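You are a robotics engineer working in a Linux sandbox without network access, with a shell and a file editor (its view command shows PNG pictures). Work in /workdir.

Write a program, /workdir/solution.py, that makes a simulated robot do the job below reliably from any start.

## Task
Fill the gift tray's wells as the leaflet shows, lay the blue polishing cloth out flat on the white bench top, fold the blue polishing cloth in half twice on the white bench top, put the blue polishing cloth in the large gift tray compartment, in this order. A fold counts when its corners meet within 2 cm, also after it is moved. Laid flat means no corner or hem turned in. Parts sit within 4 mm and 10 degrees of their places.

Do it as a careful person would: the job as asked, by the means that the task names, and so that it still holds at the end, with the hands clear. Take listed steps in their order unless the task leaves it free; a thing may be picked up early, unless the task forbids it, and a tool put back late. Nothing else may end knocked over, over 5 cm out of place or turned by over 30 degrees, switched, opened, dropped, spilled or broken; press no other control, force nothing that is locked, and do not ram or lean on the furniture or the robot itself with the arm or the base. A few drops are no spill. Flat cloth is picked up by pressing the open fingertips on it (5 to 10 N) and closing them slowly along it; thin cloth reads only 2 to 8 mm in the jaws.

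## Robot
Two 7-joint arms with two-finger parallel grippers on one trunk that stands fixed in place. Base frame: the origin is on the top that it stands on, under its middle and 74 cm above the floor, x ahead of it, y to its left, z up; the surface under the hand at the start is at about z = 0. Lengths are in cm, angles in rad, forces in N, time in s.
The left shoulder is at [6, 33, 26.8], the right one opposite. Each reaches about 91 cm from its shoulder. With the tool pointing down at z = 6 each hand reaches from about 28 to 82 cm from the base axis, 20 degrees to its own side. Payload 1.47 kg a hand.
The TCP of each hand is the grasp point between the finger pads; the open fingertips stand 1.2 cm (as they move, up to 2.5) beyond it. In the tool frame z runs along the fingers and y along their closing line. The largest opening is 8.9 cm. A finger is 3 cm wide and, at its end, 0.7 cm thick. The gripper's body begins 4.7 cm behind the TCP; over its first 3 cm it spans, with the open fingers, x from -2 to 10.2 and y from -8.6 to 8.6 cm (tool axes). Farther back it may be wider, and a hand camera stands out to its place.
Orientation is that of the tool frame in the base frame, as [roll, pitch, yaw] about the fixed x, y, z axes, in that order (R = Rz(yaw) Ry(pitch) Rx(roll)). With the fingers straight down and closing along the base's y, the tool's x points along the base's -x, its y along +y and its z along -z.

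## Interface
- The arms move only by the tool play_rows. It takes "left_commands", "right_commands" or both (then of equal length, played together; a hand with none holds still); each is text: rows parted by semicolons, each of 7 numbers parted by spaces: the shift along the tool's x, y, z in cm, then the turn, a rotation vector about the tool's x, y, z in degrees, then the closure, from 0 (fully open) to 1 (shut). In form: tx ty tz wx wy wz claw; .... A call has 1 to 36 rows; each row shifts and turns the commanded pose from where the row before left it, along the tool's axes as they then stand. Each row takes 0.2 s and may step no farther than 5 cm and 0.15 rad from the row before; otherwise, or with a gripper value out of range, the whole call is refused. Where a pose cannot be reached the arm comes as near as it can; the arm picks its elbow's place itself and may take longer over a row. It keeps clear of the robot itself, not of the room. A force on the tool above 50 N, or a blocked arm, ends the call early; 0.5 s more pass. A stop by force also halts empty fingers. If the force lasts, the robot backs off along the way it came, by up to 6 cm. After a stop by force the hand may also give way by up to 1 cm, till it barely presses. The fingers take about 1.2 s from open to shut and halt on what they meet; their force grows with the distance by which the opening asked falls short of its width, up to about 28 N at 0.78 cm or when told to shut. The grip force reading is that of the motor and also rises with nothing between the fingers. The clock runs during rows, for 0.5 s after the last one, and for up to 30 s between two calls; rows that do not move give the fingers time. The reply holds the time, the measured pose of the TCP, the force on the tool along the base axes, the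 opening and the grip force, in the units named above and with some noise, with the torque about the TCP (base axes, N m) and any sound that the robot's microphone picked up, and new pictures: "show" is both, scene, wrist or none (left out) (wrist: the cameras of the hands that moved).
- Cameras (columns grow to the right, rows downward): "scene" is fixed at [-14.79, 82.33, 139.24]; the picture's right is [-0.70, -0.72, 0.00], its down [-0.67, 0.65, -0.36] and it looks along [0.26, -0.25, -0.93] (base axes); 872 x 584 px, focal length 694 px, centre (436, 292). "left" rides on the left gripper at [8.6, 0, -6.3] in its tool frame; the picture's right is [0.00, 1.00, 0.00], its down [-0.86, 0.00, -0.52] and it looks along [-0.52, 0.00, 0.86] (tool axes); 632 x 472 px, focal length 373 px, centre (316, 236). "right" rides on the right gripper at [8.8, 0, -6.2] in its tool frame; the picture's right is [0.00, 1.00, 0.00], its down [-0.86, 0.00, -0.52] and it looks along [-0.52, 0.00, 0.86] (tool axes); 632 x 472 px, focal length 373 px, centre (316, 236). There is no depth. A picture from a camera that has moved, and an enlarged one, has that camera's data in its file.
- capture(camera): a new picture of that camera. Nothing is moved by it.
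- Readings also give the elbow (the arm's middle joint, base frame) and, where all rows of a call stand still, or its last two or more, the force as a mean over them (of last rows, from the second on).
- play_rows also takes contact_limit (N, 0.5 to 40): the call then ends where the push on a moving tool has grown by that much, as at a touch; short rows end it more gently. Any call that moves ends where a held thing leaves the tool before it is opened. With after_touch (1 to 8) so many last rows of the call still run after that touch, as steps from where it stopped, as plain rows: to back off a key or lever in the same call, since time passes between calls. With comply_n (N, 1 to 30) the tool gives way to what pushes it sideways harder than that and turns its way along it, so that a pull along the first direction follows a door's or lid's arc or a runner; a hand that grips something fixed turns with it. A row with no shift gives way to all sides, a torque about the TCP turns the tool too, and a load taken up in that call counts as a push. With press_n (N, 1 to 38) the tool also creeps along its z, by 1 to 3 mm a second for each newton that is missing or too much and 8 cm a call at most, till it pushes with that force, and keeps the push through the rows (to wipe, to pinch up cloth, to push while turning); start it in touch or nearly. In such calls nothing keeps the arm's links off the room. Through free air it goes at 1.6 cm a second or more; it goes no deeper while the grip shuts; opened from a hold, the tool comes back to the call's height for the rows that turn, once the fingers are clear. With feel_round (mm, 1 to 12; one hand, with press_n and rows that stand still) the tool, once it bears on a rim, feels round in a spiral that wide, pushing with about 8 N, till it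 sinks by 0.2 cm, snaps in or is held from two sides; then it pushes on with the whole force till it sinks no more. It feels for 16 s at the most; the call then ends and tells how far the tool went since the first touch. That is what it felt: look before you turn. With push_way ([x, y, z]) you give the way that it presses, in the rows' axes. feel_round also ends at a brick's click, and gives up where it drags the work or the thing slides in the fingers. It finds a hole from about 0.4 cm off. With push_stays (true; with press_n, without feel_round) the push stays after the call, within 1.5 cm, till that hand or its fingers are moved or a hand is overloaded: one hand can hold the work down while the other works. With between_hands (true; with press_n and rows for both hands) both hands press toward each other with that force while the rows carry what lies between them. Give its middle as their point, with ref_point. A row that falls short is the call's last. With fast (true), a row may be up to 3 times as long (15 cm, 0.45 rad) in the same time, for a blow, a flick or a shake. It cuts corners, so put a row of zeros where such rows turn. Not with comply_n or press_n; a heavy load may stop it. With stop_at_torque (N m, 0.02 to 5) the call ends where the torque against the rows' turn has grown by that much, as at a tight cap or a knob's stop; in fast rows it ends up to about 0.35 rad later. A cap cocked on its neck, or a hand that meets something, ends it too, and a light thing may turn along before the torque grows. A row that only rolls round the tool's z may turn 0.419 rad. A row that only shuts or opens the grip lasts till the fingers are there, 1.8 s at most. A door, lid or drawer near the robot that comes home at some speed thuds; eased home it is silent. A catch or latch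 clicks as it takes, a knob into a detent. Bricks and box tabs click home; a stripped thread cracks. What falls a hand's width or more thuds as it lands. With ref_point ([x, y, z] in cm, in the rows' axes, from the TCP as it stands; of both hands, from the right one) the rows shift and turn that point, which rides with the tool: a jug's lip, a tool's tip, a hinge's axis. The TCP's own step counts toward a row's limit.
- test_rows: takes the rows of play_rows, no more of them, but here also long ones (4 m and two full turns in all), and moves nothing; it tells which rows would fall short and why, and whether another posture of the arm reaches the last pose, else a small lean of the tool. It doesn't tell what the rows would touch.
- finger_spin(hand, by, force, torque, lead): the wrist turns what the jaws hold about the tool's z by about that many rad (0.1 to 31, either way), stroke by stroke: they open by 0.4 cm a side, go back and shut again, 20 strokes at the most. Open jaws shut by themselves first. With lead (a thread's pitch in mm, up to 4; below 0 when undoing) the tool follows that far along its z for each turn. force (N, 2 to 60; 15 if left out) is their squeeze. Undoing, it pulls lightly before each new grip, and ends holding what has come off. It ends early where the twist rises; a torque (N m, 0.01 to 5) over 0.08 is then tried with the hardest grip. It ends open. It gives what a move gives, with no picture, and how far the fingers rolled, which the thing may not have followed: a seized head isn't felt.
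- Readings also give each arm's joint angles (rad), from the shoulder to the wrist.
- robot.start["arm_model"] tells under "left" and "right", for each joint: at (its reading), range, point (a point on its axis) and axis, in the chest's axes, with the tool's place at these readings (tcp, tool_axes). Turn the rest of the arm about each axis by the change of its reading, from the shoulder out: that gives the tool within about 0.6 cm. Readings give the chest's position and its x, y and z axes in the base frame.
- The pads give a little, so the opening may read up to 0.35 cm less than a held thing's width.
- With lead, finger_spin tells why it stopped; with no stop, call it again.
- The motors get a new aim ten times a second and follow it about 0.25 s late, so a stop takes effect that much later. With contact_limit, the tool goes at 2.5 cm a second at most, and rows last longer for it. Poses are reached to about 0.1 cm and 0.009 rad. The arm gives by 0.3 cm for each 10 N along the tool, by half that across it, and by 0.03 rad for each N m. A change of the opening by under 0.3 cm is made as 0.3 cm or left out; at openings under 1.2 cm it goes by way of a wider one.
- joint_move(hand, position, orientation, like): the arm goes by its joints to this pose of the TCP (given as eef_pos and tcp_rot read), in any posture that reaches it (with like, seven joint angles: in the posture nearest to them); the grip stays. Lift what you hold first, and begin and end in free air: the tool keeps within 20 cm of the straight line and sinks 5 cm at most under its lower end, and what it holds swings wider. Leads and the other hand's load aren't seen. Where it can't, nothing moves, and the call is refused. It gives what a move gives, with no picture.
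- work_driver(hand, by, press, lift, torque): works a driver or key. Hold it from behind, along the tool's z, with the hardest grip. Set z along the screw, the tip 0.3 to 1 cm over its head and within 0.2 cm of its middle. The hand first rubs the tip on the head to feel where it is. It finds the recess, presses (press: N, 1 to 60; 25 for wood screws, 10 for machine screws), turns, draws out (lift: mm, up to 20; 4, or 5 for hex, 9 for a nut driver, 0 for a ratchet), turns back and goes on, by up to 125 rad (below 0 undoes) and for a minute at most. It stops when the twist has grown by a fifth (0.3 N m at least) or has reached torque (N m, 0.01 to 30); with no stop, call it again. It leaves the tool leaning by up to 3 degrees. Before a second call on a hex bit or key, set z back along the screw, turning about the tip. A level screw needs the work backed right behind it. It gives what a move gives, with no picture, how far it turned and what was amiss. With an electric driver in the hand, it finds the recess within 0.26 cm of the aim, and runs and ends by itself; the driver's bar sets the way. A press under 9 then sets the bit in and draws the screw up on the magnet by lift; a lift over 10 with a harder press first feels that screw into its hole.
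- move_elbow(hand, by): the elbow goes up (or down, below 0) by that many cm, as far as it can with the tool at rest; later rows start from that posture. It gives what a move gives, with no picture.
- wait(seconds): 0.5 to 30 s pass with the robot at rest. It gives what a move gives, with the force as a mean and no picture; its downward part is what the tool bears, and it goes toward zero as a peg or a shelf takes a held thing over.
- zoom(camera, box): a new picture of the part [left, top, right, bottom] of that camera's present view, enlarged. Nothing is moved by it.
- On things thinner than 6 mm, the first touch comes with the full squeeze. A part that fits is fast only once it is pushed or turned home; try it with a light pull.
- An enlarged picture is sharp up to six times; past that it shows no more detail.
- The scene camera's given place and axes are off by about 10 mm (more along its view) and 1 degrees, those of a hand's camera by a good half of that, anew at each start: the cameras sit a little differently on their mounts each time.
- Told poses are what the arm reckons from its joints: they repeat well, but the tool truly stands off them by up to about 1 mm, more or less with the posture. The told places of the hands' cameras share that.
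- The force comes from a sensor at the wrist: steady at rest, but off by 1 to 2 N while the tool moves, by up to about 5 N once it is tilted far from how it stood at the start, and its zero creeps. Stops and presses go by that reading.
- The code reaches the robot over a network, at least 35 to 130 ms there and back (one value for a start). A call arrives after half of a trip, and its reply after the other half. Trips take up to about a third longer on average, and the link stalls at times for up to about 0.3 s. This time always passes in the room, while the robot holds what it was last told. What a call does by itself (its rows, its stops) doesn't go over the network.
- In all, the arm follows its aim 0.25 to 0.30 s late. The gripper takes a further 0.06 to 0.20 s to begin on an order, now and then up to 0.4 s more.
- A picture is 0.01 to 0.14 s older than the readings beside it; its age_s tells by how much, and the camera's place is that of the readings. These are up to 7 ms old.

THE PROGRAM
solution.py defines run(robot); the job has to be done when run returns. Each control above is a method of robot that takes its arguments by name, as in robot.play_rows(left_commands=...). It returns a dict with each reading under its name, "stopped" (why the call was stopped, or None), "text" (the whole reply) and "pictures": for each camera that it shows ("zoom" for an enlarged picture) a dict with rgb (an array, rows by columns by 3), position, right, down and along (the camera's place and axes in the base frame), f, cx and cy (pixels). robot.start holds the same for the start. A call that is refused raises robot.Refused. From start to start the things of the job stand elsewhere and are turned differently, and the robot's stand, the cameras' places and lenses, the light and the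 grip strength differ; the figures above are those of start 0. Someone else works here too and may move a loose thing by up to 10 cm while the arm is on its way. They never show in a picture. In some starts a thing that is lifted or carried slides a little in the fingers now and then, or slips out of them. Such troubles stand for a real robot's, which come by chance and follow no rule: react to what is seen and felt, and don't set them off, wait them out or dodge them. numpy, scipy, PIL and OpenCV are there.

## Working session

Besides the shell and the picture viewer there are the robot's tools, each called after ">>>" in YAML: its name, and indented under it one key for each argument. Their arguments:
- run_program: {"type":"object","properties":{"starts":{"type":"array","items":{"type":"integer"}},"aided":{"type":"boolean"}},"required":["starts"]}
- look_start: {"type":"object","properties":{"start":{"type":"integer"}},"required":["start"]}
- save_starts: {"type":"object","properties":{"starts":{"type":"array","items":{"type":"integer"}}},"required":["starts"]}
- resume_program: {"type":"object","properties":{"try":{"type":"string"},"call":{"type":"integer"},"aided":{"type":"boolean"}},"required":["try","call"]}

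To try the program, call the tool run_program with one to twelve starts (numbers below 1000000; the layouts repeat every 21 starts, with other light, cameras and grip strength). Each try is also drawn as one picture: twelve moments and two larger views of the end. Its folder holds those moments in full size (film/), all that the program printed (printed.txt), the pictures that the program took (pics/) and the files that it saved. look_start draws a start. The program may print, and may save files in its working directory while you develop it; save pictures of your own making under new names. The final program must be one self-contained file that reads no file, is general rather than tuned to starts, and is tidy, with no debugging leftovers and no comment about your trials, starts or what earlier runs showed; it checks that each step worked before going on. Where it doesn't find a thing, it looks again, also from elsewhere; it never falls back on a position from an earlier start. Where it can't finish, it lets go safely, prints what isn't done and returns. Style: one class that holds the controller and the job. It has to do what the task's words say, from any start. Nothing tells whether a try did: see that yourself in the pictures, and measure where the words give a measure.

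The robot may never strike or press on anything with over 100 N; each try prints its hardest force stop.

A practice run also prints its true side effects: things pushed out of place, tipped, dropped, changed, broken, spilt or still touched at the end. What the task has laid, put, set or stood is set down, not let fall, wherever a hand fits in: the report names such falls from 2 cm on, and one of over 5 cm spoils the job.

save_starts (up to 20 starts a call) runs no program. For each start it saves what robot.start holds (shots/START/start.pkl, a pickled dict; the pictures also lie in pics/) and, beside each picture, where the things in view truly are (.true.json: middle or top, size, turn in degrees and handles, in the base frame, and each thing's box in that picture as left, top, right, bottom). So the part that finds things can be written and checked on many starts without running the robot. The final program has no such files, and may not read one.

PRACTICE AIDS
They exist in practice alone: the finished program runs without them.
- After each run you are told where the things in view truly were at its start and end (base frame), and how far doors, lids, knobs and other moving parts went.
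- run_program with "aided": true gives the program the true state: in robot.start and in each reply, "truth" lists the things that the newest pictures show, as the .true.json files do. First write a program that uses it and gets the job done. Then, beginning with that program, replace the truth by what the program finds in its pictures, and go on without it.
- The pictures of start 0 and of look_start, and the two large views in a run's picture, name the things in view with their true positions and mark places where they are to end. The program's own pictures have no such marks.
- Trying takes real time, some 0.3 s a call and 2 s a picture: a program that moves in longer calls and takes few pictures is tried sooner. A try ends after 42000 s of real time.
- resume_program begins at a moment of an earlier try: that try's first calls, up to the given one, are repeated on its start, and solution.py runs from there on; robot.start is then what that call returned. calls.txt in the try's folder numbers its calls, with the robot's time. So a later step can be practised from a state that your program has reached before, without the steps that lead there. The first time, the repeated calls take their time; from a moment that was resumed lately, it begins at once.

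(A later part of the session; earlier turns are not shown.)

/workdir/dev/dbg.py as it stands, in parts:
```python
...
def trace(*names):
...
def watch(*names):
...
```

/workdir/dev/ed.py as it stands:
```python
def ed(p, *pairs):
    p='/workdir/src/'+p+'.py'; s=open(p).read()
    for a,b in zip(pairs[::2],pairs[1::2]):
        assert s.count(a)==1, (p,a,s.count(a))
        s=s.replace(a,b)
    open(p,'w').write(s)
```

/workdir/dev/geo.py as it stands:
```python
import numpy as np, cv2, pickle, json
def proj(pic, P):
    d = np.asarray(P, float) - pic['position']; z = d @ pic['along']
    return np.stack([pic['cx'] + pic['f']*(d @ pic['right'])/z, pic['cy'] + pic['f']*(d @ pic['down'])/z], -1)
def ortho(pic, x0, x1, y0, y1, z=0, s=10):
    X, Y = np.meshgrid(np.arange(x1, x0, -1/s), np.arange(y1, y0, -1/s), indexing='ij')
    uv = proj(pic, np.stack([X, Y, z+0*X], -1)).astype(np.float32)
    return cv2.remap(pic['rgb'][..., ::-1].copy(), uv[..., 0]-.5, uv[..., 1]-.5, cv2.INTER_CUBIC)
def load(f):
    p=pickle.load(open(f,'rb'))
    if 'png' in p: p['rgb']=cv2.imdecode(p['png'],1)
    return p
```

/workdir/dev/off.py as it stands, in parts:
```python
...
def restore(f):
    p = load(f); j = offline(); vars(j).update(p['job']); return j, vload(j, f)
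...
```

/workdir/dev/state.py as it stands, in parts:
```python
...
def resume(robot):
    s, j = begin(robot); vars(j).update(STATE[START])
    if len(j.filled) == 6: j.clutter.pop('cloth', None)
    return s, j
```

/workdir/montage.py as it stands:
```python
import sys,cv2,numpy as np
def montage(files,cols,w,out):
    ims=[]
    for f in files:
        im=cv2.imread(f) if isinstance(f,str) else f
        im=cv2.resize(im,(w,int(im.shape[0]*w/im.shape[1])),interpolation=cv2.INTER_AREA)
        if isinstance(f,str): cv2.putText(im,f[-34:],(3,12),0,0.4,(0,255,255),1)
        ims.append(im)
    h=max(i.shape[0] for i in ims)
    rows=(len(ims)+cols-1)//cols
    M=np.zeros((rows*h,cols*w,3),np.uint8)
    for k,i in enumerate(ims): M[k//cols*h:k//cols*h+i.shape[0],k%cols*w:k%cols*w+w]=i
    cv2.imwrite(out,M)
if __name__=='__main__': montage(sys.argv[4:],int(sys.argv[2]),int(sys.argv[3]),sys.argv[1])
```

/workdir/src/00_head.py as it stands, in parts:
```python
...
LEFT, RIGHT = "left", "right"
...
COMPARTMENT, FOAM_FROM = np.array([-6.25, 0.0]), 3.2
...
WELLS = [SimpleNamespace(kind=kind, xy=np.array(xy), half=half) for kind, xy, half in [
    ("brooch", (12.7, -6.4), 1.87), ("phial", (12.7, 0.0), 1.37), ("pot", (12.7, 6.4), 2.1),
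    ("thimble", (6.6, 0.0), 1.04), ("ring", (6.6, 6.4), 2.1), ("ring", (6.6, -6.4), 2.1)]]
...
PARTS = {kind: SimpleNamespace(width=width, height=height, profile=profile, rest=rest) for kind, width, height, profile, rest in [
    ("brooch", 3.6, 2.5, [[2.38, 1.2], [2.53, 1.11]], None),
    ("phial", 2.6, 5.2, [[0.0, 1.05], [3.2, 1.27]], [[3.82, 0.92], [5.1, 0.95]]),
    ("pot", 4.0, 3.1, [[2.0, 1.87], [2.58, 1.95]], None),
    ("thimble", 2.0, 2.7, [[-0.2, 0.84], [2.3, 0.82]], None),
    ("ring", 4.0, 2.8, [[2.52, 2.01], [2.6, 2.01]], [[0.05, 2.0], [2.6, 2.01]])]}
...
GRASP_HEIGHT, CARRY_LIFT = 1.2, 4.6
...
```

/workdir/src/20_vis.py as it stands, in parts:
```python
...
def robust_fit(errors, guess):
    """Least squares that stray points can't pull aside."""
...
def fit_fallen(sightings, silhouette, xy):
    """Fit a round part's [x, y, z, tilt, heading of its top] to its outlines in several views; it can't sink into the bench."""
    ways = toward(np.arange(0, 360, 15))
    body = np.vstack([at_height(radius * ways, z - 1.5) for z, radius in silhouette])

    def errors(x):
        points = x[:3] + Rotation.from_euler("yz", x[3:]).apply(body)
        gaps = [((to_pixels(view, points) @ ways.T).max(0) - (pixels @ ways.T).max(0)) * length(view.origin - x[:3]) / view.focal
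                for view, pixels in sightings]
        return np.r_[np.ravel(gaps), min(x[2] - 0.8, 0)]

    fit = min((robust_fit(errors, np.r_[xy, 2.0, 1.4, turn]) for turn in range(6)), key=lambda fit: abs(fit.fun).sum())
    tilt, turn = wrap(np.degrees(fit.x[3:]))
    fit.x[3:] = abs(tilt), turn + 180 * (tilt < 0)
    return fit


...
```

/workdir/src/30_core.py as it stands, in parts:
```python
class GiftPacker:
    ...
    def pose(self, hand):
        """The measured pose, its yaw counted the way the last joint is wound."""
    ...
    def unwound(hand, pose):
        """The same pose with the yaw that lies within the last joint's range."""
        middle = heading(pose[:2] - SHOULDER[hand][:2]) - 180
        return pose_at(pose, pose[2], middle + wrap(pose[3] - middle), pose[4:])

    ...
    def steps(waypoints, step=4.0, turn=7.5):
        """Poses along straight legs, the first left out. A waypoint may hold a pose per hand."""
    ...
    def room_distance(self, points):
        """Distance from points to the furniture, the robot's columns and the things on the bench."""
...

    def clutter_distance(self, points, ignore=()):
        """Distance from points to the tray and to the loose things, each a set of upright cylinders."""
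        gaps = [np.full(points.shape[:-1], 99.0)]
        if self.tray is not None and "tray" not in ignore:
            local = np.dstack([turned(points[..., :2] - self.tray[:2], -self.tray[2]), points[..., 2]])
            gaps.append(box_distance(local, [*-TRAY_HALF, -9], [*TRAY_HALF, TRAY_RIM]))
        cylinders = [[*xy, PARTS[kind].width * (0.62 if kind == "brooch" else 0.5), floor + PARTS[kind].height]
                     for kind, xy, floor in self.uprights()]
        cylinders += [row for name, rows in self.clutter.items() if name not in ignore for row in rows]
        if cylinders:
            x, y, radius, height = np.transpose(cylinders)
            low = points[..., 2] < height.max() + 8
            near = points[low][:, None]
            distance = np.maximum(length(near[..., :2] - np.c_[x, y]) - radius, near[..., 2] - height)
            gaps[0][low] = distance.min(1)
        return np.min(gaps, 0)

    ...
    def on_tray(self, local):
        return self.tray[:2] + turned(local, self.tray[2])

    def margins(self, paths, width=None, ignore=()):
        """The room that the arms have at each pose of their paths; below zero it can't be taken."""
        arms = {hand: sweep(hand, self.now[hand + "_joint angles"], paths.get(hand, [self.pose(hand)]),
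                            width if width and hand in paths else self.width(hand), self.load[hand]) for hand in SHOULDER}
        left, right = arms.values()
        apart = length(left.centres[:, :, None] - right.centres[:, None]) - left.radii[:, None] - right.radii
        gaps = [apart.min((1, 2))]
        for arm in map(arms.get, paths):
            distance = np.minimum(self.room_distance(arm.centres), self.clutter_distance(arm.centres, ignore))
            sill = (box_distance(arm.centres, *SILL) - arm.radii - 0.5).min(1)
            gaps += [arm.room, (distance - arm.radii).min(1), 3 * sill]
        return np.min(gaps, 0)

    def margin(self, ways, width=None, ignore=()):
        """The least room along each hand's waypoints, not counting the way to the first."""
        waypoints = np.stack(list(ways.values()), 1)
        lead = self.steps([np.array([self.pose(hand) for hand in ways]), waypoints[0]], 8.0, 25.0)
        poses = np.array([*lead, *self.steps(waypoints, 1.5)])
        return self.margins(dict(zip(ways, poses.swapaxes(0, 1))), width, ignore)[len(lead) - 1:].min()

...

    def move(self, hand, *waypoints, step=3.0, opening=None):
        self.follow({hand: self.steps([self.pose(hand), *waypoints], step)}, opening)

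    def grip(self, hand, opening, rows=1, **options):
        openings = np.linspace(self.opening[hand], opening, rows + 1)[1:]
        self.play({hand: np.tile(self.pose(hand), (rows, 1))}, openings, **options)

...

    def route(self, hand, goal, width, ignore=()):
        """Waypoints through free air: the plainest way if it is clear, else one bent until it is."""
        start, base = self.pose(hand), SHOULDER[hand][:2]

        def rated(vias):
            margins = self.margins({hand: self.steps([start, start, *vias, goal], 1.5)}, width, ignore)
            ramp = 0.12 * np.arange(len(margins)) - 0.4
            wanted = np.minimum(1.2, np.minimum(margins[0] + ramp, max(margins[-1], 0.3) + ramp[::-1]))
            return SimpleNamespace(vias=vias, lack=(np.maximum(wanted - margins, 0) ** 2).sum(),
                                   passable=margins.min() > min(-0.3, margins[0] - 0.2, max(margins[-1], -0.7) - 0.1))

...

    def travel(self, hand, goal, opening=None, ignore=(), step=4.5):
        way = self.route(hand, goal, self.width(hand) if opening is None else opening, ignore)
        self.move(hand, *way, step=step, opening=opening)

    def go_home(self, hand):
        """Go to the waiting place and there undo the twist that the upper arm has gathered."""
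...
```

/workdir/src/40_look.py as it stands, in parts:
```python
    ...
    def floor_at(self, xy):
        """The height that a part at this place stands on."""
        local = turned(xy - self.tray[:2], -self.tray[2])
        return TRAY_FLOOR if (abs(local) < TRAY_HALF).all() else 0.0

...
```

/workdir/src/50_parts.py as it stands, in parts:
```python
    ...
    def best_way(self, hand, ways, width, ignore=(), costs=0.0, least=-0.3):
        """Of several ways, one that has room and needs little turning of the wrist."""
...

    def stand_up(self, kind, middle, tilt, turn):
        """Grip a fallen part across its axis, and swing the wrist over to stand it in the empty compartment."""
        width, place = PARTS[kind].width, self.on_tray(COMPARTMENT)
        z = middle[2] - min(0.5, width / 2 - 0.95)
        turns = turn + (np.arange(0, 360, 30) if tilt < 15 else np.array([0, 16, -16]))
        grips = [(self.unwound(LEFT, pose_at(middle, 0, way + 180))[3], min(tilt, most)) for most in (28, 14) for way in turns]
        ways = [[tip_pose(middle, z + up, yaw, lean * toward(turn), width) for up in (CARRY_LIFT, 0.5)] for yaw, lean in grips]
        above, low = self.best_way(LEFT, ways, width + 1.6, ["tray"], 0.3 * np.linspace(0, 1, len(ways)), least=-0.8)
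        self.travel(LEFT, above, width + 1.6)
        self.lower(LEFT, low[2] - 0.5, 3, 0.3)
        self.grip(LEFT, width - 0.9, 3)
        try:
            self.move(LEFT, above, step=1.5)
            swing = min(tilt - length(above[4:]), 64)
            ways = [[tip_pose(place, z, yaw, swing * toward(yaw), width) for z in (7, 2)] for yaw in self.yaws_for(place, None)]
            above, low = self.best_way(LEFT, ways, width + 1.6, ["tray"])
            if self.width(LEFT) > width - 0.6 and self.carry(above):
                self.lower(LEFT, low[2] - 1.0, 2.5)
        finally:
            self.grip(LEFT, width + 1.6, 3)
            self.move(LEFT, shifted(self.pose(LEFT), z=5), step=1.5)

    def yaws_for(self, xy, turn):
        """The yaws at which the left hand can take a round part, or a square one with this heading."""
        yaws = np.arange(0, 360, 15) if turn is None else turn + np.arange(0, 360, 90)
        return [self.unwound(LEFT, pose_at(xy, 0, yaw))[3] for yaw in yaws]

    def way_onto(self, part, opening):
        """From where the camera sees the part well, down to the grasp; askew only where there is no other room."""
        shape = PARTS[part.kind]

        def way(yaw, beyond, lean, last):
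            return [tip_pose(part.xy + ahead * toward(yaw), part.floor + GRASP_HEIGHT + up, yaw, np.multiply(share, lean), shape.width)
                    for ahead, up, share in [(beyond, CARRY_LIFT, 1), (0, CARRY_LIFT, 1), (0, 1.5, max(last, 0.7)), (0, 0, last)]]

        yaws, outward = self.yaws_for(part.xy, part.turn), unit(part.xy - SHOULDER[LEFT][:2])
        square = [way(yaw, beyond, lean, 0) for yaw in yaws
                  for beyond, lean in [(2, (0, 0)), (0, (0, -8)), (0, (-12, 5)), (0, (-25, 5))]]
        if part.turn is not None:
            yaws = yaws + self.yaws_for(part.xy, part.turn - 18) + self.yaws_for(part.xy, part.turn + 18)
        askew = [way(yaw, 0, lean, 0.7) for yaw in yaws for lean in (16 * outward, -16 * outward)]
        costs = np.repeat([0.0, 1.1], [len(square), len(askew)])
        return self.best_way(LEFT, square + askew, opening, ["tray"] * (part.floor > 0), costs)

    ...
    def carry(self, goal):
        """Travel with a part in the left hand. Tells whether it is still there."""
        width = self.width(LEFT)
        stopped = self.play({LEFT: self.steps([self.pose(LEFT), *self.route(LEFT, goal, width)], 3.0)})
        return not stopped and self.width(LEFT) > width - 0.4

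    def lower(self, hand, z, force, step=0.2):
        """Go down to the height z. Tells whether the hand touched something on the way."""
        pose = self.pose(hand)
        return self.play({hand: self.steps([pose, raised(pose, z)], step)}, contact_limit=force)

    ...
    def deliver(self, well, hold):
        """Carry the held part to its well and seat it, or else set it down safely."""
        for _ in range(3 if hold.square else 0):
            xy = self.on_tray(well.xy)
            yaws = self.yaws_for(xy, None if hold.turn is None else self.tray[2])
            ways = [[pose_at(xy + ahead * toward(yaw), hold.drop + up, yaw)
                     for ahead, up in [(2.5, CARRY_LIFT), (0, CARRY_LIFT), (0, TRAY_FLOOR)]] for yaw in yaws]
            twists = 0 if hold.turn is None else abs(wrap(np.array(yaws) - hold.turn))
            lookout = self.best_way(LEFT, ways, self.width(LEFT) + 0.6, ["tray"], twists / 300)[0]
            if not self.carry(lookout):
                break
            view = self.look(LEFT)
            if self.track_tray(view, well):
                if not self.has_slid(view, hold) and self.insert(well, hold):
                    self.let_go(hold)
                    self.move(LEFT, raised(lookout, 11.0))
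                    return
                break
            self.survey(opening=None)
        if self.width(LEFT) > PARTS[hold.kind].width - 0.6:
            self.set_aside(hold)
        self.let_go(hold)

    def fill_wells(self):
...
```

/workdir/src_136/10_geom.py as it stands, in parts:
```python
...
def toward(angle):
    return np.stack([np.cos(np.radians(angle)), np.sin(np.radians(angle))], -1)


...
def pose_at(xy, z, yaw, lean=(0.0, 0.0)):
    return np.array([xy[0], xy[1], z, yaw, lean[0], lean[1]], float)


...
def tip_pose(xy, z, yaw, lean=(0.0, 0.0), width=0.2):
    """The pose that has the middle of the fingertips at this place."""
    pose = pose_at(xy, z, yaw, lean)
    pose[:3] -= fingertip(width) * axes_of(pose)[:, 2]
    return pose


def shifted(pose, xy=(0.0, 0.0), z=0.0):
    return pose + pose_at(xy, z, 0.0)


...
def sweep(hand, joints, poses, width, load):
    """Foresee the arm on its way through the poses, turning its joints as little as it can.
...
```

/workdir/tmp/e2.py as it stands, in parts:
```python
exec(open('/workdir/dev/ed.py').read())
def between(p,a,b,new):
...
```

View /workdir/tmp/a.png

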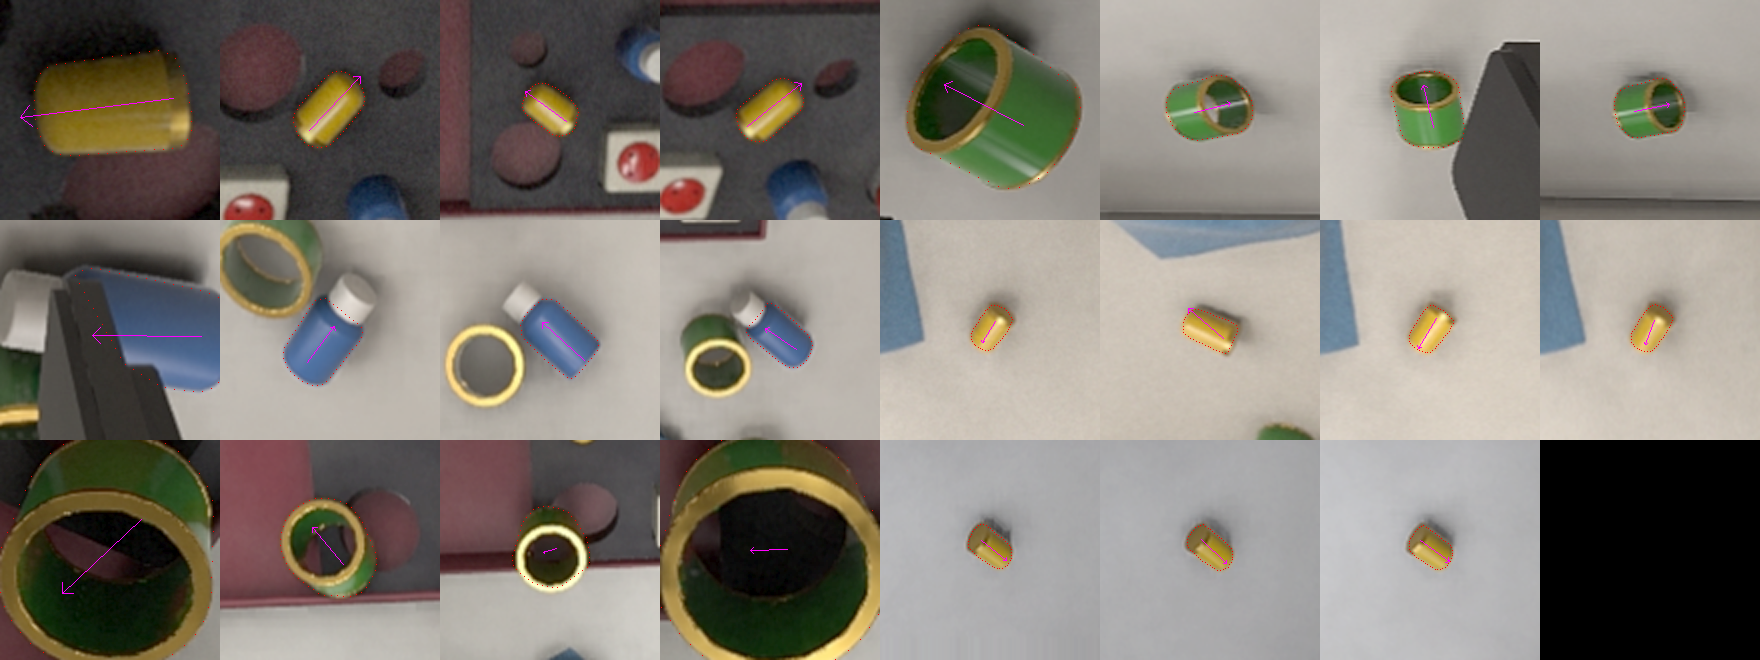

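```bash
cd /workdir; cat > tmp/e1.py <<'E'
exec(open('dev/ed.py').read())
ed('20_vis','''    fit = min((robust_fit(errors, np.r_[xy, 2.0, 1.4, turn]) for turn in range(6)), key=lambda fit: abs(fit.fun).sum())
''','''    fits = [robust_fit(errors, np.r_[xy, 2.0, tilt, turn]) for tilt in (0.1, 1.5) for turn in range(6)]
    fit = min(fits, key=lambda fit: abs(fit.fun).sum() + 0.3 * abs(fit.x[3]))
''')
s=open('src/30_core.py').read()
s=s.replace('def clutter_distance(self, points, ignore=()):','def clutter_distance(self, points, in_tray):').replace('"tray" not in ignore','not in_tray').replace('[row for name, rows in self.clutter.items() if name not in ignore for row in rows]','[row for rows in self.clutter.values() for row in rows]')
s=s.replace('def margins(self, paths, width=None, ignore=()):','def margins(self, paths, width=None, in_tray=False):').replace('arm.centres, ignore','arm.centres, in_tray').replace('def margin(self, ways, width=None, ignore=()):','def margin(self, ways, width=None, in_tray=False):').replace('width, ignore)[len(lead)','width, in_tray)[len(lead)')
s=s.replace('def route(self, hand, goal, width, ignore=()):','def route(self, hand, goal, width):').replace('1.5)}, width, ignore)','1.5)}, width)').replace('opening=None, ignore=(), step=4.5','opening=None').replace('else opening, ignore)','else opening)').replace('step=step, opening=opening','step=4.5, opening=opening')
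open('src/30_core.py','w').write(s)
s=open('src/50_parts.py').read()
s=s.replace('ignore=()','in_tray=False').replace('width, ignore)','width, in_tray)').replace('["tray"] * (part.floor > 0)','part.floor > 0').replace('["tray"], twists / 300','in_tray=True, costs=twists / 300').replace('["tray"], 0.3 * np','in_tray=True, costs=0.3 * np').replace('["tray"])','in_tray=True)')
open('src/50_parts.py','w').write(s)
E
python3 tmp/e1.py; grep -n 'ignore\|"tray"' src/*.py; grep -n "travel(" src/*.py | grep "step\|ignore"; cat dev/st.py dev/e43.py; cat n.sh; grep -n "^#\(16[0-9]\|15[5-9]\)" runs/101_start70/log.txt | cut -c1-120
```

```text
src/70_fold.py:144:        above, *down = self.best_way(LEFT, ways, self.width(LEFT), ["tray"])
import sys,glob,pickle
# states for resuming: RUN_startN[:call] ...
S={}
for a in sys.argv[1:]:
    run,call=(a+':99999').split(':')[:2]
    fs=[f for f in sorted(glob.glob(f'/workdir/runs/{run}/c*.pkl'),key=lambda f:int(f.split('/c')[-1][:-4])) if int(f.split('/c')[-1][:-4])<=int(call)]
    p=pickle.load(open(fs[-1],'rb'))['job']; S[run.split('start')[1]]={k:p[k] for k in ('mount','white','tray','leaflet','clutter','filled','loose')}
open('/workdir/dev/state.py','w').write('STATE = _pk.loads(%r)\n'%pickle.dumps(S)+'''import os, re
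START = re.findall(r'start(\\d+)', os.getcwd())[-1]
def resume(robot):
    s, j = begin(robot); vars(j).update(STATE[START])
    if len(j.filled) == 6: j.clutter.pop('cloth', None)
    return s, j
''')
@guarded
def run(robot):
    s, j = resume(robot); watch('topple_ring>grip', 'topple_ring>move')
    j.fill_wells(); j.go_home(LEFT); print('DONE')
date; d=$(ls -d runs/* | tail -1); echo $d; grep -h "NOTE\|FAIL\|!!\|SHORT${1:+\|$1}" $d/log.txt | uniq | cut -c1-170
python3 dev/sz.py - $(basename $d) | grep -v NOTE
122:#156 cap left fill_wells>deliver>survey>look_from>look
123:#157 [255s t=241] survey>look_from>travel>move l [ 20.14  82.87  34.03 -90.29  -0.18 -17.99] z=34.03 F=[-0.2 -0.5 -0
124:#159 cap left fill_wells>deliver>survey>look_from>look
126:#160 [260s t=245] fill_wells>deliver>carry l [  25.44   78.36    8.45 -134.62    0.23   -0.47] z=8.45 F=[-0.4  0.7 -
128:#161 [262s t=247] fill_wells>deliver>let_go>grip l [  25.29   78.39    8.43 -134.62    0.23   -0.47] z=8.43 F=[-0.3 
129:#162 [262s t=248] fill_wells>deliver>let_go>move l [  25.32   78.41    8.83 -134.62    0.23   -0.47] z=8.83 F=[-0.3 
130:#164 cap left fill_wells>look
131:#165 [265s t=251] fill_wells>go_home>travel>move l [  31.99   57.99   24.   -135.08   -0.02   -0.15] z=24.0 F=[-0.1 
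132:#166 [268s t=256] survey>look_from>travel>move l [ 22.01  70.05  31.99   0.23 -21.89   0.38] z=31.99 F=[-0.5  0.1 -0
133:#168 cap left pick_up>approach>seek>survey>look_from>look
134:#169 [271s t=260] survey>look_from>travel>move l [ 31.99  51.94  33.94 -89.73  -0.11 -18.22] z=33.94 F=[ 0.   0.4 -0
```

```bash
cd /workdir; sed -i 's/\["tray"\])/in_tray=True)/' src/70_fold.py; cat > dev/e43.py <<'E'
@guarded
def run(robot):
    s, j = resume(robot); watch('stand_up>grip', 'stand_up>move', 'stand_up>lower'); trace('see_fallen')
    n = min(set(range(6)) - j.filled)
    del WELLS[n+1:]
    j.fill_wells(); j.go_home(LEFT); print('DONE')
E
python3 dev/st.py 101_start70:164 102_start1:84 105_start78:216 105_start83:109 096_start60:155 101_start64:86 136_start101:110; sh mk.sh dev/state.py dev/e43.py
```

```text
(no output)
```

>>> resume_program:
  try: "136_start101"
  call: 107
  aided: true

```text
start 101: the program ran to its end; ended at 403 s after 126 calls; force stops 0; side effects: none; picture: runs/137_start101/film.png
truly, at the start (base frame, cm): gift tray middle [15.7, 76.9, 1.1], turned -93.0 degrees; napkin ring middle [45.7, 46.1, 1.4], turned -96.0 degrees; thimble middle [33.5, 24.6, 1.4], turned -91.0 degrees; napkin ring middle [30.7, 56.6, 1.4], turned -63.0 degrees; pill pot middle [37.7, 43.9, 1.6], turned -99.0 degrees; polish phial middle [39.3, 59.9, 2.6], turned -77.0 degrees; brooch mount middle [25.5, 94.2, 1.3], turned -112.0 degrees; blue polishing cloth middle [19.5, 44.7, 1.6], its own corners [[13.7, 49.4, 0.1], [9.6, 43.4, 1.0], [29.2, 41.0, 0.1], [22.7, 53.4, 0.1]], 26% lying open; white bench top top [29.6, 19.2, 0.0], turned -90.0 degrees; large gift tray compartment top [9.5, 77.3, 0.4], turned -93.0 degrees; yellow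 t-shirt middle [19.9, -7.1, 3.2], its own corners (two of the hem, then the upper outer ends) [[12.0, -7.5, 0.1], [19.2, -6.7, 0.1], [24.8, -16.9, 0.1], [14.4, 0.6, 0.1]], the middle of its top edge [28.3, -9.3, 0.5], 20% lying open
truly, at the end (base frame, cm): gift tray middle [15.8, 77.0, 1.1], turned -93.0 degrees; napkin ring middle [45.7, 46.1, 1.4], turned -96.0 degrees; napkin ring middle [30.7, 56.6, 1.4], turned -63.0 degrees; pill pot middle [28.8, 82.7, 2.1], turned 161.0 degrees; polish phial middle [28.5, 76.2, 3.1], turned -92.0 degrees; brooch mount middle [28.2, 70.0, 1.8], turned -93.0 degrees; blue polishing cloth middle [19.5, 44.7, 1.6], its own corners [[13.7, 49.4, 0.1], [9.6, 43.4, 1.0], [29.2, 41.0, 0.1], [22.7, 53.4, 0.1]], 26% lying open; white bench top top [29.6, 19.2, 0.0], turned -90.0 degrees; large gift tray compartment top [9.5, 77.3, 0.4], turned -93.0 degrees; yellow t-shirt middle [19.9, -7.1, 3.2], its own corners (two of the hem, then the upper outer ends) [[12.0, -7.5, 0.1], [19.2, -6.7, 0.1], [24.8, -16.9, 0.1], [14.4, 0.6, 0.1]], the middle of its top edge [28.3, -9.3, 0.5], 20% lying open; leaflet middle [52.7, 74.1, 13.3], turned -91.0 degrees
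FAIL RuntimeError('no upright thimble was found')
```

```bash
cd /workdir; grep -v "survey\|^TRAY" runs/137_start101/log.txt | head -40 | cut -c1-190
```

```text
#1 [3s t=167] look_from>travel>move l [ 21.99  70.    32.02  -0.05 -22.    -0.18] z=32.02 F=[-0.6 -0.4  0.1] M=[ 4. -8.  2.] w=8.89,g=0.1 q3,7=-0.1,1.7
#4 [6s t=172] look_from>travel>move l [ 31.96  52.19  34.04 -89.91  -0.17 -17.99] z=34.04 F=[-0.6 -0.3  0.5] M=[  1. -10.  -3.] w=8.89,g=0.1 q3,7=0.3,1.0
#7 [10s t=177] look_from>travel>move l [ 20.13  82.82  33.97 -89.94   0.33 -17.93] z=33.97 F=[-0.4 -0.1  0.1] M=[-1. -6. -2.] w=8.89,g=0.4 q3,7=-0.2,0.4
#10 [18s t=187] look_from>travel>move l [34.5  25.74 13.56  6.88 -7.78 -0.56] z=13.56 F=[-0.7 -0.6  0. ] M=[  8. -11.   2.] w=8.89,g=0.1 q3,7=-0.2,-2.6
#11 [19s t=188] look_from>travel>move l [34.89 24.13 13.01 -0.48 -8.19 -0.14] z=13.01 F=[-0.9 -0.1  0.2] M=[  0. -12.   1.] w=8.89,g=0.0 q3,7=-0.2,-2.6
#13 cap left approach>seek>see_fallen>look_from>look
#14 [22s t=193] look_from>travel>move l [35.16 24.1  13.04 89.99 -8.11  0.  ] z=13.04 F=[-0.8 -0.4  0.5] M=[  5. -10.   1.] w=8.89,g=0.1 q3,7=0.1,-1.3
#16 cap left approach>seek>see_fallen>look_from>look
#17 [26s t=198] look_from>travel>move l [  35.15   24.12   13.01 -179.76   -7.79   -0.12] z=13.01 F=[-0.7 -0.3  0.3] M=[  4. -10.   1.] w=8.89,g=0.1 q3,7=0.4,0.1
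#19 cap left approach>seek>see_fallen>look_from>look
#20 [30s t=202] look_from>travel>move l [ 35.15  24.1   13.02 -89.58  -8.     0.11] z=13.02 F=[-0.6 -0.2  0.3] M=[ 3. -9.  1.] w=8.89,g=0.0 q3,7=0.8,1.5
#22 cap left approach>seek>see_fallen>look_from>look
   = see_fallen [[35.42 22.81  0.73] 92.46 317.31] 
    !! RAISE no room for the left hand pick_up>approach>seek>stand_up>best_way
#23 [35s t=207] go_home>travel>move l [  32.     57.86   24.22 -134.91   -0.14   -0.43] z=24.22 F=[-0.7 -0.4  0.4] M=[  5. -11.   0.] w=8.89,g=0.1 q3,7=-0.1,0.1
#24 [38s t=212] look_from>travel>move l [ 17.02  61.08  32.01   0.05 -21.83   0.18] z=32.01 F=[-0.9 -0.2  0.4] M=[ 1. -9.  1.] w=8.89,g=0.1 q3,7=-0.1,1.7
#27 [43s t=217] look_from>travel>move l [ 26.89  43.1   34.   -89.83  -0.04 -17.93] z=34.0 F=[-0.7  0.   0. ] M=[ -1. -11.  -4.] w=8.89,g=0.0 q3,7=0.4,1.0
#30 [46s t=222] look_from>travel>move l [ 15.13  74.    34.07 -89.94  -0.01 -18.22] z=34.07 F=[-0.8 -0.4  0. ] M=[  5. -12.  -4.] w=8.89,g=0.0 q3,7=-0.3,0.4
#33 [54s t=232] look_from>travel>move l [34.26 25.12 13.7   7.44 -7.8  -0.41] z=13.7 F=[-0.8  0.3  0. ] M=[ -5. -12.   0.] w=8.89,g=0.1 q3,7=-0.5,-2.4
#34 [55s t=233] look_from>travel>move l [34.8  23.81 13.05  0.22 -7.79 -0.23] z=13.05 F=[-0.9 -0.6  0.3] M=[ 10. -12.   2.] w=8.89,g=0.1 q3,7=-0.5,-2.5
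#36 cap left approach>seek>see_fallen>look_from>look
#37 [59s t=238] look_from>travel>move l [34.93 23.85 12.97 89.78 -8.23  0.32] z=12.97 F=[-1.1  0.3  0.2] M=[ -5. -16.   0.] w=8.89,g=0.0 q3,7=-0.2,-1.1
#39 cap left approach>seek>see_fallen>look_from>look
#40 [62s t=242] look_from>travel>move l [ 34.94  23.79  13.04 179.83  -7.91  -0.01] z=13.04 F=[-0.9 -0.3  0.3] M=[  4. -12.   1.] w=8.89,g=0.1 q3,7=0.2,0.3
#42 cap left approach>seek>see_fallen>look_from>look
#43 [66s t=247] look_from>travel>move l [ 34.97  23.85  13.01 -89.8   -7.83   0.2 ] z=13.01 F=[-0.8 -0.2  0.4] M=[  2. -11.   1.] w=8.89,g=0.1 q3,7=0.5,1.6
#45 cap left approach>seek>see_fallen>look_from>look
   = see_fallen [[35.41 22.8   0.76] 91.40 -42.55] 
    !! RAISE no room for the left hand pick_up>approach>seek>stand_up>best_way
#46 [70s t=252] go_home>travel>move l [  31.89   57.81   24.06 -134.74   -0.18   -0.23] z=24.06 F=[-0.8 -0.2  0.5] M=[  2. -12.   0.] w=8.89,g=0.1 q3,7=-0.3,0.2
#47 [72s t=254] fill_wells>pick_up>approach>seek>go_home l [  31.98   57.99   24.01 -135.19    0.06    0.1 ] z=24.01 F=[-1.  -0.3  0.4] M=[  4. -15.   1.] w=8.89,g=0.0 q3,7=-0.0,0.0
#48 [75s t=259] look_from>travel>move l [ 28.04  67.02  32.03   0.14 -22.12   0.25] z=32.03 F=[-0.8  0.   0.7] M=[-1. -7.  0.] w=8.89,g=0.2 q3,7=-0.0,1.8
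#51 [79s t=263] look_from>travel>move l [ 38.05  49.    33.93 -89.97   0.1  -18.39] z=33.93 F=[-1.3 -0.6  0.3] M=[  5. -20.  -6.] w=8.89,g=0.1 q3,7=0.4,1.2
#54 [82s t=268] look_from>travel>move l [ 26.01  79.8   34.   -89.88   0.02 -18.11] z=34.0 F=[-0.7 -0.4  0.1] M=[  4. -10.  -3.] w=8.89,g=0.1 q3,7=-0.1,0.5
#57 [90s t=279] look_from>travel>move l [34.97 25.59 13.64  7.27 -7.91 -0.46] z=13.64 F=[-1.1 -0.8  0.1] M=[ 11. -16.   2.] w=8.89,g=0.1 q3,7=-0.2,-2.6
#58 [91s t=280] look_from>travel>move l [35.2  24.06 13.04 -0.2  -8.08 -0.06] z=13.04 F=[-1.1 -0.3  0.8] M=[  3. -14.   1.] w=8.89,g=0.0 q3,7=-0.2,-2.7
#60 cap left approach>seek>see_fallen>look_from>look
#61 [95s t=284] look_from>travel>move l [35.4  23.91 12.95 90.15 -7.88 -0.14] z=12.95 F=[-1.  -0.2  0.6] M=[  3. -14.   1.] w=8.89,g=0.1 q3,7=0.2,-1.3
#63 cap left approach>seek>see_fallen>look_from>look
#64 [98s t=289] look_from>travel>move l [  35.26   23.96   13.02 -179.9    -7.79    0.19] z=13.02 F=[-0.6 -0.1  0.7] M=[ 0. -9.  1.] w=8.89,g=0.1 q3,7=0.5,0.1
```

```bash
cd /workdir; cat > tmp/t37.py <<'E'
exec(open('/workdir/dev/off.py').read())
j,v=restore('runs/137_start101/c022.pkl')
middle,tilt,turn=np.array([35.42,22.81,0.73]),92,-43; width=2
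def show(j):
  for lean in (28,14,0,-14):
    yaw=j.unwound(LEFT,pose_at(middle,0,turn+180))[3]
    way=[tip_pose(middle,0.68+up,yaw,lean*toward(turn),width) for up in (4.6,.5)]
    lead=j.steps([j.pose(LEFT),*way],3,10); a=sweep(LEFT,j.now['left_joint angles'],lead,3.6,[])
    d=j.room_distance(a.centres[-1])-a.radii; c=j.clutter_distance(a.centres,True)[-1]-a.radii
    print(lean,yaw,j.margin({LEFT:way},3.6,True),a.room[-1],a.joints,d.min(),d.argmin(),c.min(),c.argmin())
show(j)
place=j.on_tray(COMPARTMENT)
for yaw in j.yaws_for(place,None)[::2]:
    print(round(yaw),[round(j.margin({LEFT:[tip_pose(place,z,yaw,s*toward(yaw),2) for z in (7,2)]},3.6,True),1) for s in (55,64,70)],end='; ')
E
python3 tmp/t37.py | sed 's/np.float64//g'
```

```text
28 -223.00000000000006 -11.368250544931481 9.651061794930284 [-0.33  0.34  0.77  2.35 -0.41  1.08  0.01] -2.7723436176061402 8 12.839913267669798 29
14 -223.00000000000006 -6.664885053709179 6.6599527777697 [-0.25  0.06  0.63  2.6  -0.18  0.73 -0.22] 1.6857103096154038 13 12.699538694076972 29
0 -223.00000000000006 1.877699907848366 3.995827011009281 [-0.07 -0.11  0.43  2.82  0.12  0.43 -0.5 ] 3.7763710128349626 13 10.055511266751832 18
-14 -223.00000000000006 1.4412703536596956 2.1523590274581554 [ 0.41 -0.16  0.01  2.97  0.69  0.13 -1.01] 1.9084608193010268 7 8.17994037357394 18
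0 [(2.0), (0.1), (-1.7)]; 30 [(1.7), (1.8), (0.4)]; 60 [(0.2), (-1.7), (-2.0)]; -270 [(-5.1), (-4.4), (-12.1)]; -240 [(-2.3), (-1.7), (-2.7)]; -210 [(8.4), (8.0), (7.4)]; -180 [(9.1), (7.1), (5.4)]; -150 [(-17.2), (1.1), (0.4)]; -120 [(-13.7), (-14.3), (-39.5)]; -90 [(-8.9), (-9.1), (-6.1)]; -60 [(0.4), (-1.3), (1.9)]; -30 [(2.3), (1.2), (0.6)]; 
```

```bash
cd /workdir; cat > tmp/e1.py <<'E'
exec(open('dev/ed.py').read())
s=open('src/50_parts.py').read()
a=s.index('    def stand_up(self'); b=s.index('    def yaws_for')
s=s[:a]+'''    def stand_up(self, kind, middle, tilt, turn):
        """Grip a fallen part across its axis, and swing the wrist over to stand it in the empty compartment."""
        width = PARTS[kind].width
        z, opening = middle[2] - min(0.5, width / 2 - 1.1), width + 1.6
        twists = np.arange(-180, 180, 30) if tilt < 15 else np.array([0, 16, -16])
        grips = [(twist, min(tilt, lean)) for twist in twists for lean in (28, 19, 10, 0, -14)]
        ways = [[self.unwound(LEFT, tip_pose(middle, z + up, turn + 180 + twist, lean * toward(turn), width)) for up in (CARRY_LIFT, 0)]
                for twist, lean in grips]
        costs = np.array([abs(twist) / 100 - lean / 40 for twist, lean in grips])
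        above, low = self.best_way(LEFT, ways, opening, in_tray=self.floor_at(middle[:2]) > 0, costs=costs, least=-0.8)
        self.travel(LEFT, above, opening)
        self.lower(LEFT, low[2], 3, 0.3)
        self.grip(LEFT, width - 0.9, 3)
        try:
            self.move(LEFT, above, step=1.5)
            swing = min(tilt - above[4:] @ toward(turn), 66)
            over = tip_pose(self.on_tray(COMPARTMENT), 7.0, -180, (-swing, 0), width)
            if self.width(LEFT) > width - 0.6 and self.carry(over):
                self.lower(LEFT, over[2] - 6.0, 2.5)
        finally:
            self.grip(LEFT, opening, 3)
            self.move(LEFT, shifted(self.pose(LEFT), z=5), step=1.5)

'''+s[b:]
open('src/50_parts.py','w').write(s)
E
python3 tmp/e1.py;  sh mk.sh dev/state.py dev/e43.py; cat > w.sh <<'E'
d=$(ls -d runs/* | tail -1); echo $d; grep "stand_up\|!!\|=.see_f\|FAIL" $d/log.txt | grep -v " cap " | head -${1:-16} | sed 's/\[[0-9]*s t=[0-9]*\]//; s/M=\[[^]]*\]//; s/q3.*//' | cut -c1-170
E
```

```text
(no output)
```

>>> resume_program:
  try: "136_start101"
  call: 107
  aided: true

```text
start 101: the program ran to its end; ended at 282 s after 68 calls; force stops 0; side effects: none; picture: runs/138_start101/film.png
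truly, at the start (base frame, cm): gift tray middle [15.7, 76.9, 1.1], turned -93.0 degrees; napkin ring middle [45.7, 46.1, 1.4], turned -96.0 degrees; thimble middle [33.5, 24.6, 1.4], turned -91.0 degrees; napkin ring middle [30.7, 56.6, 1.4], turned -63.0 degrees; pill pot middle [37.7, 43.9, 1.6], turned -99.0 degrees; polish phial middle [39.3, 59.9, 2.6], turned -77.0 degrees; brooch mount middle [25.5, 94.2, 1.3], turned -112.0 degrees; blue polishing cloth middle [19.5, 44.7, 1.6], its own corners [[13.7, 49.4, 0.1], [9.6, 43.4, 1.0], [29.2, 41.0, 0.1], [22.7, 53.4, 0.1]], 26% lying open; white bench top top [29.6, 19.2, 0.0], turned -90.0 degrees; large gift tray compartment top [9.5, 77.3, 0.4], turned -93.0 degrees; yellow t-shirt middle [19.9, -7.1, 3.2], its own corners (two of the hem, then the upper outer ends) [[12.0, -7.5, 0.1], [19.2, -6.7, 0.1], [24.8, -16.9, 0.1], [14.4, 0.6, 0.1]], the middle of its top edge [28.3, -9.3, 0.5], 20% lying open
truly, at the end (base frame, cm): gift tray middle [15.8, 77.0, 1.1], turned -93.0 degrees; thimble middle [22.3, 76.6, 1.9], turned -107.0 degrees; napkin ring middle [30.7, 56.6, 1.4], turned -63.0 degrees; pill pot middle [28.8, 82.7, 2.1], turned 161.0 degrees; polish phial middle [28.5, 76.2, 3.1], turned -92.0 degrees; brooch mount middle [28.2, 70.0, 1.8], turned -93.0 degrees; blue polishing cloth middle [19.5, 44.7, 1.6], its own corners [[13.7, 49.4, 0.1], [9.6, 43.4, 1.0], [29.2, 41.0, 0.1], [22.7, 53.4, 0.1]], 26% lying open; white bench top top [29.6, 19.2, 0.0], turned -90.0 degrees; large gift tray compartment top [9.5, 77.3, 0.4], turned -93.0 degrees; yellow t-shirt middle [19.9, -7.1, 3.2], its own corners (two of the hem, then the upper outer ends) [[12.0, -7.5, 0.1], [19.2, -6.7, 0.1], [24.8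, -16.9, 0.1], [14.4, 0.6, 0.1]], the middle of its top edge [28.3, -9.3, 0.5], 20% lying open; leaflet middle [52.7, 74.1, 13.3], turned -91.0 degrees
DONE
```

```bash
cd /workdir; sh w.sh; cat dev/fp.py; python3 dev/fp.py 138_start101 stand_up 5 320
```

```text
runs/138_start101
   = see_fallen [[35.42 22.8   0.74] 91.93 -42.58] 
#23  stand_up>travel>move l [ 35.37  22.78   7.96 137.09   0.19  -0.05] z=7.96 F=[-0.8  0.   0.3]  w=3.63,g=0.1 
#24  approach>seek>stand_up>lower l [ 35.39  22.74   3.4  137.31   0.19  -0.05] z=3.4 F=[-1.   0.2  0.2]  w=3.63,g=0.1 
#26  approach>seek>stand_up>grip l [ 35.4   22.75   3.41 137.31   0.19  -0.05] z=3.41 F=[-0.9  0.2  0.3]  w=1.91,g=27.5 
#28  seek>stand_up>move l [ 35.3   22.8    7.96 137.31   0.06  -0.1 ] z=7.96 F=[-0.7 -0.3  0.5]  w=1.91,g=27.8 
#30  approach>seek>stand_up>carry l [   7.23   77.29    7.91 -179.63  -66.12   -0.17] z=7.91 F=[-0.6 -0.3  0.2]  w=1.91,g=27.5 
#31  approach>seek>stand_up>lower l [   7.27   77.27    3.39 -179.71  -66.01   -0.11] z=3.39 F=[-0.8  0.1  1.1]  w=1.91,g=27.7 
#33  approach>seek>stand_up>grip l [   7.27   77.26    3.37 -179.71  -66.01   -0.11] z=3.37 F=[-0.9  0.   0.6]  w=3.56,g=0.1 
#35  seek>stand_up>move l [   7.25   77.2     8.44 -179.77  -66.01   -0.05] z=8.44 F=[-0.7  0.3  0.1]  w=3.56,g=0.1 
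exec(open('/workdir/dev/off.py').read())
# pictures after the last spread: RUN_start regex cols width
import re
ims=[]
for d in sorted(glob.glob(f'/workdir/runs/{sys.argv[1]}')):
  for f in sorted(glob.glob(d+'/c*.pkl'),key=lambda f:int(f.split('/c')[-1][:-4])):
    w=pickle.load(open(f,'rb'))['who']
    if re.search(sys.argv[2],w):
        im=load(f)['rgb'][...,::-1].copy(); cv2.putText(im,d.split('start')[-1]+' '+f.split('/')[-1][:-4],(5,30),0,1,(0,0,255),2); ims.append(im)
montage(ims,int(sys.argv[3]),int(sys.argv[4]),'/workdir/tmp/a.png')
```

View /workdir/tmp/a.png

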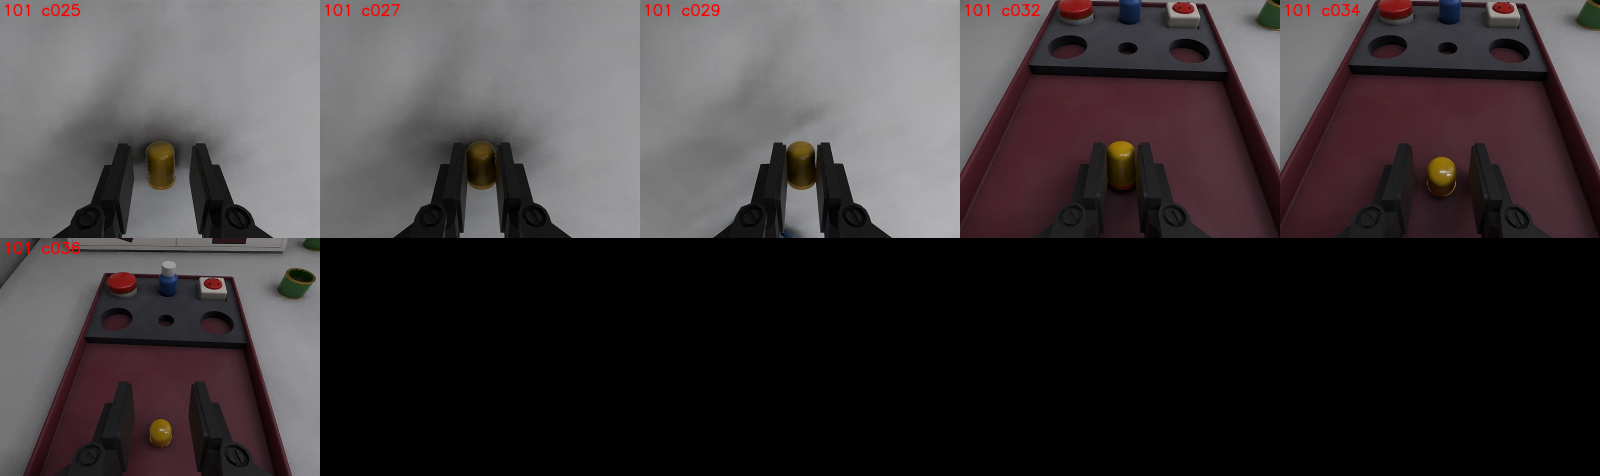

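>>> resume_program:
  try: "101_start70"
  call: 164
  aided: true

```text
start 70: the program ran to its end; ended at 386 s after 86 calls; force stops 0; side effects: none; picture: runs/139_start70/film.png
truly, at the start (base frame, cm): gift tray middle [20.7, 79.8, 1.1], turned -89.0 degrees; napkin ring middle [35.0, 50.7, 1.4], turned -63.0 degrees; thimble middle [33.5, 27.1, 1.4], turned -67.0 degrees; napkin ring middle [31.0, 58.5, 1.4], turned -74.0 degrees; pill pot middle [44.1, 35.2, 1.6], turned -71.0 degrees; polish phial middle [38.5, 59.9, 2.6], turned -85.0 degrees; brooch mount middle [5.3, 96.3, 1.3], turned -58.0 degrees; blue polishing cloth middle [19.5, 44.7, 1.6], its own corners [[13.7, 49.4, 0.1], [9.6, 43.4, 1.0], [29.2, 41.0, 0.1], [22.7, 53.4, 0.1]], 26% lying open; white bench top top [29.6, 19.2, 0.0], turned -90.0 degrees; large gift tray compartment top [14.4, 79.7, 0.4], turned -89.0 degrees; yellow t-shirt middle [19.9, -7.1, 3.2], its own corners (two of the hem, then the upper outer ends) [[12.0, -7.5, 0.1], [19.2, -6.7, 0.1], [24.8, -16.9, 0.1], [14.4, 0.6, 0.1]], the middle of its top edge [28.3, -9.3, 0.5], 20% lying open
truly, at the end (base frame, cm): gift tray middle [20.7, 79.8, 1.1], turned -89.0 degrees; napkin ring middle [35.0, 50.7, 1.4], turned -63.0 degrees; thimble middle [27.4, 79.9, 1.9], turned 141.0 degrees; napkin ring middle [31.0, 58.5, 1.4], turned -74.0 degrees; pill pot middle [33.2, 86.6, 2.1], turned 143.0 degrees; polish phial middle [33.5, 80.1, 3.1], turned -60.0 degrees; brooch mount middle [33.5, 73.7, 1.8], turned -89.0 degrees; blue polishing cloth middle [19.5, 44.7, 1.6], its own corners [[13.7, 49.4, 0.1], [9.6, 43.4, 1.0], [29.2, 41.0, 0.1], [22.7, 53.4, 0.1]], 26% lying open; large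 gift tray compartment top [14.5, 79.7, 0.4], turned -89.0 degrees; yellow t-shirt middle [19.9, -7.1, 3.2], its own corners (two of the hem, then the upper outer ends) [[12.0, -7.5, 0.1], [19.2, -6.7, 0.1], [24.8, -16.9, 0.1], [14.4, 0.6, 0.1]], the middle of its top edge [28.3, -9.3, 0.5], 20% lying open; leaflet middle [52.7, 68.6, 13.3], turned -90.0 degrees
DONE
```

```bash
cd /workdir; sh w.sh
```

```text
runs/139_start70
   = see_fallen [[28.21 76.99  2.55] 88.34 142.32] 
#23  stand_up>travel>move l [ 27.25  77.76   9.51 -37.86 -22.24  17.04] z=9.51 F=[-0.6 -0.1 -0.2]  w=3.56,g=0.0 
#24  approach>seek>stand_up>lower l [ 27.2   77.75   4.93 -37.65 -22.23  17.05] z=4.93 F=[-0.5  0.  -0.3]  w=3.56,g=0.1 
#26  approach>seek>stand_up>grip l [ 27.19  77.76   4.91 -37.65 -22.23  17.05] z=4.91 F=[-0.6 -0.1 -0.1]  w=1.67,g=21.0 
#28  seek>stand_up>move l [ 27.25  77.64   9.51 -37.77 -22.2   17.09] z=9.51 F=[-0.3 -0.1 -0.6]  w=1.67,g=20.9 
#30  approach>seek>stand_up>carry l [  12.15   79.74    8.3  -179.55  -60.39   -0.11] z=8.3 F=[-0.7 -0.1 -0.3]  w=1.67,g=20.5 
#31  approach>seek>stand_up>lower l [  12.25   79.78    3.5  -179.6   -60.39   -0.13] z=3.5 F=[-0.6  0.1  0.2]  w=1.67,g=20.9 
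#33  approach>seek>stand_up>grip l [  12.25   79.78    3.49 -179.6   -60.39   -0.13] z=3.49 F=[-0.5  0.1 -0.2]  w=3.6,g=0.1 
#35  seek>stand_up>move l [  12.27   79.68    8.49 -179.6   -60.39   -0.13] z=8.49 F=[-0.5 -0.1 -0.4]  w=3.6,g=0.0 
```

>>> resume_program:
  try: "102_start1"
  call: 84
  aided: true

```text
start 1: the program ran to its end; ended at 391 s after 179 calls; force stops 0; side effects: none; picture: runs/140_start1/film.png
truly, at the start (base frame, cm): gift tray middle [14.2, 76.0, 1.1], turned -89.0 degrees; napkin ring middle [31.1, 48.4, 1.4], turned -72.0 degrees; thimble middle [28.2, 27.5, 1.4], turned -91.0 degrees; napkin ring middle [27.9, 58.0, 1.4], turned -84.0 degrees; pill pot middle [35.2, 41.5, 1.6], turned -100.0 degrees; polish phial middle [37.7, 49.7, 2.6], turned -80.0 degrees; brooch mount middle [17.9, 93.6, 1.3], turned -98.0 degrees; blue polishing cloth middle [19.5, 44.7, 1.6], its own corners [[13.6, 49.4, 0.1], [9.6, 43.4, 1.0], [29.2, 41.0, 0.1], [22.7, 53.4, 0.1]], 26% lying open; white bench top top [29.6, 19.2, 0.0], turned -90.0 degrees; large gift tray compartment top [8.0, 75.9, 0.4], turned -89.0 degrees; yellow t-shirt middle [19.9, -7.1, 3.2], its own corners (two of the hem, then the upper outer ends) [[12.0, -7.5, 0.1], [19.2, -6.7, 0.1], [24.8, -16.9, 0.1], [14.4, 0.6, 0.1]], the middle of its top edge [28.3, -9.3, 0.5], 20% lying open
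truly, at the end (base frame, cm): gift tray middle [14.2, 76.0, 1.1], turned -89.0 degrees; napkin ring middle [31.1, 48.4, 1.4], turned -72.0 degrees; thimble middle [28.2, 27.5, 1.4], turned -91.0 degrees; napkin ring middle [31.0, 59.9, 1.4], turned -87.0 degrees; pill pot middle [35.2, 41.5, 1.6], turned -100.0 degrees; polish phial middle [26.9, 76.3, 3.1], turned -65.0 degrees; brooch mount middle [27.1, 69.8, 1.8], turned -89.0 degrees; blue polishing cloth middle [19.5, 44.7, 1.6], its own corners [[13.6, 49.4, 0.1], [9.6, 43.4, 1.0], [29.2, 41.0, 0.1], [22.7, 53.4, 0.1]], 26% lying open; white bench top top [29.6, 19.2, 0.0], turned -90.0 degrees; yellow t-shirt middle [19.9, -7.1, 3.2], its own corners (two of the hem, then the upper outer ends) [[12.0, -7.5, 0.1], [19.2, -6.7, 0.1], [24.8, -16.9, 0.1], [14.4, 0.6, 0.1]], the middle of its top edge [28.3, -9.3, 0.5], 20% lying open; leaflet middle [52.2, 75.8, 13.3], turned -93.0 degrees
DONE
```

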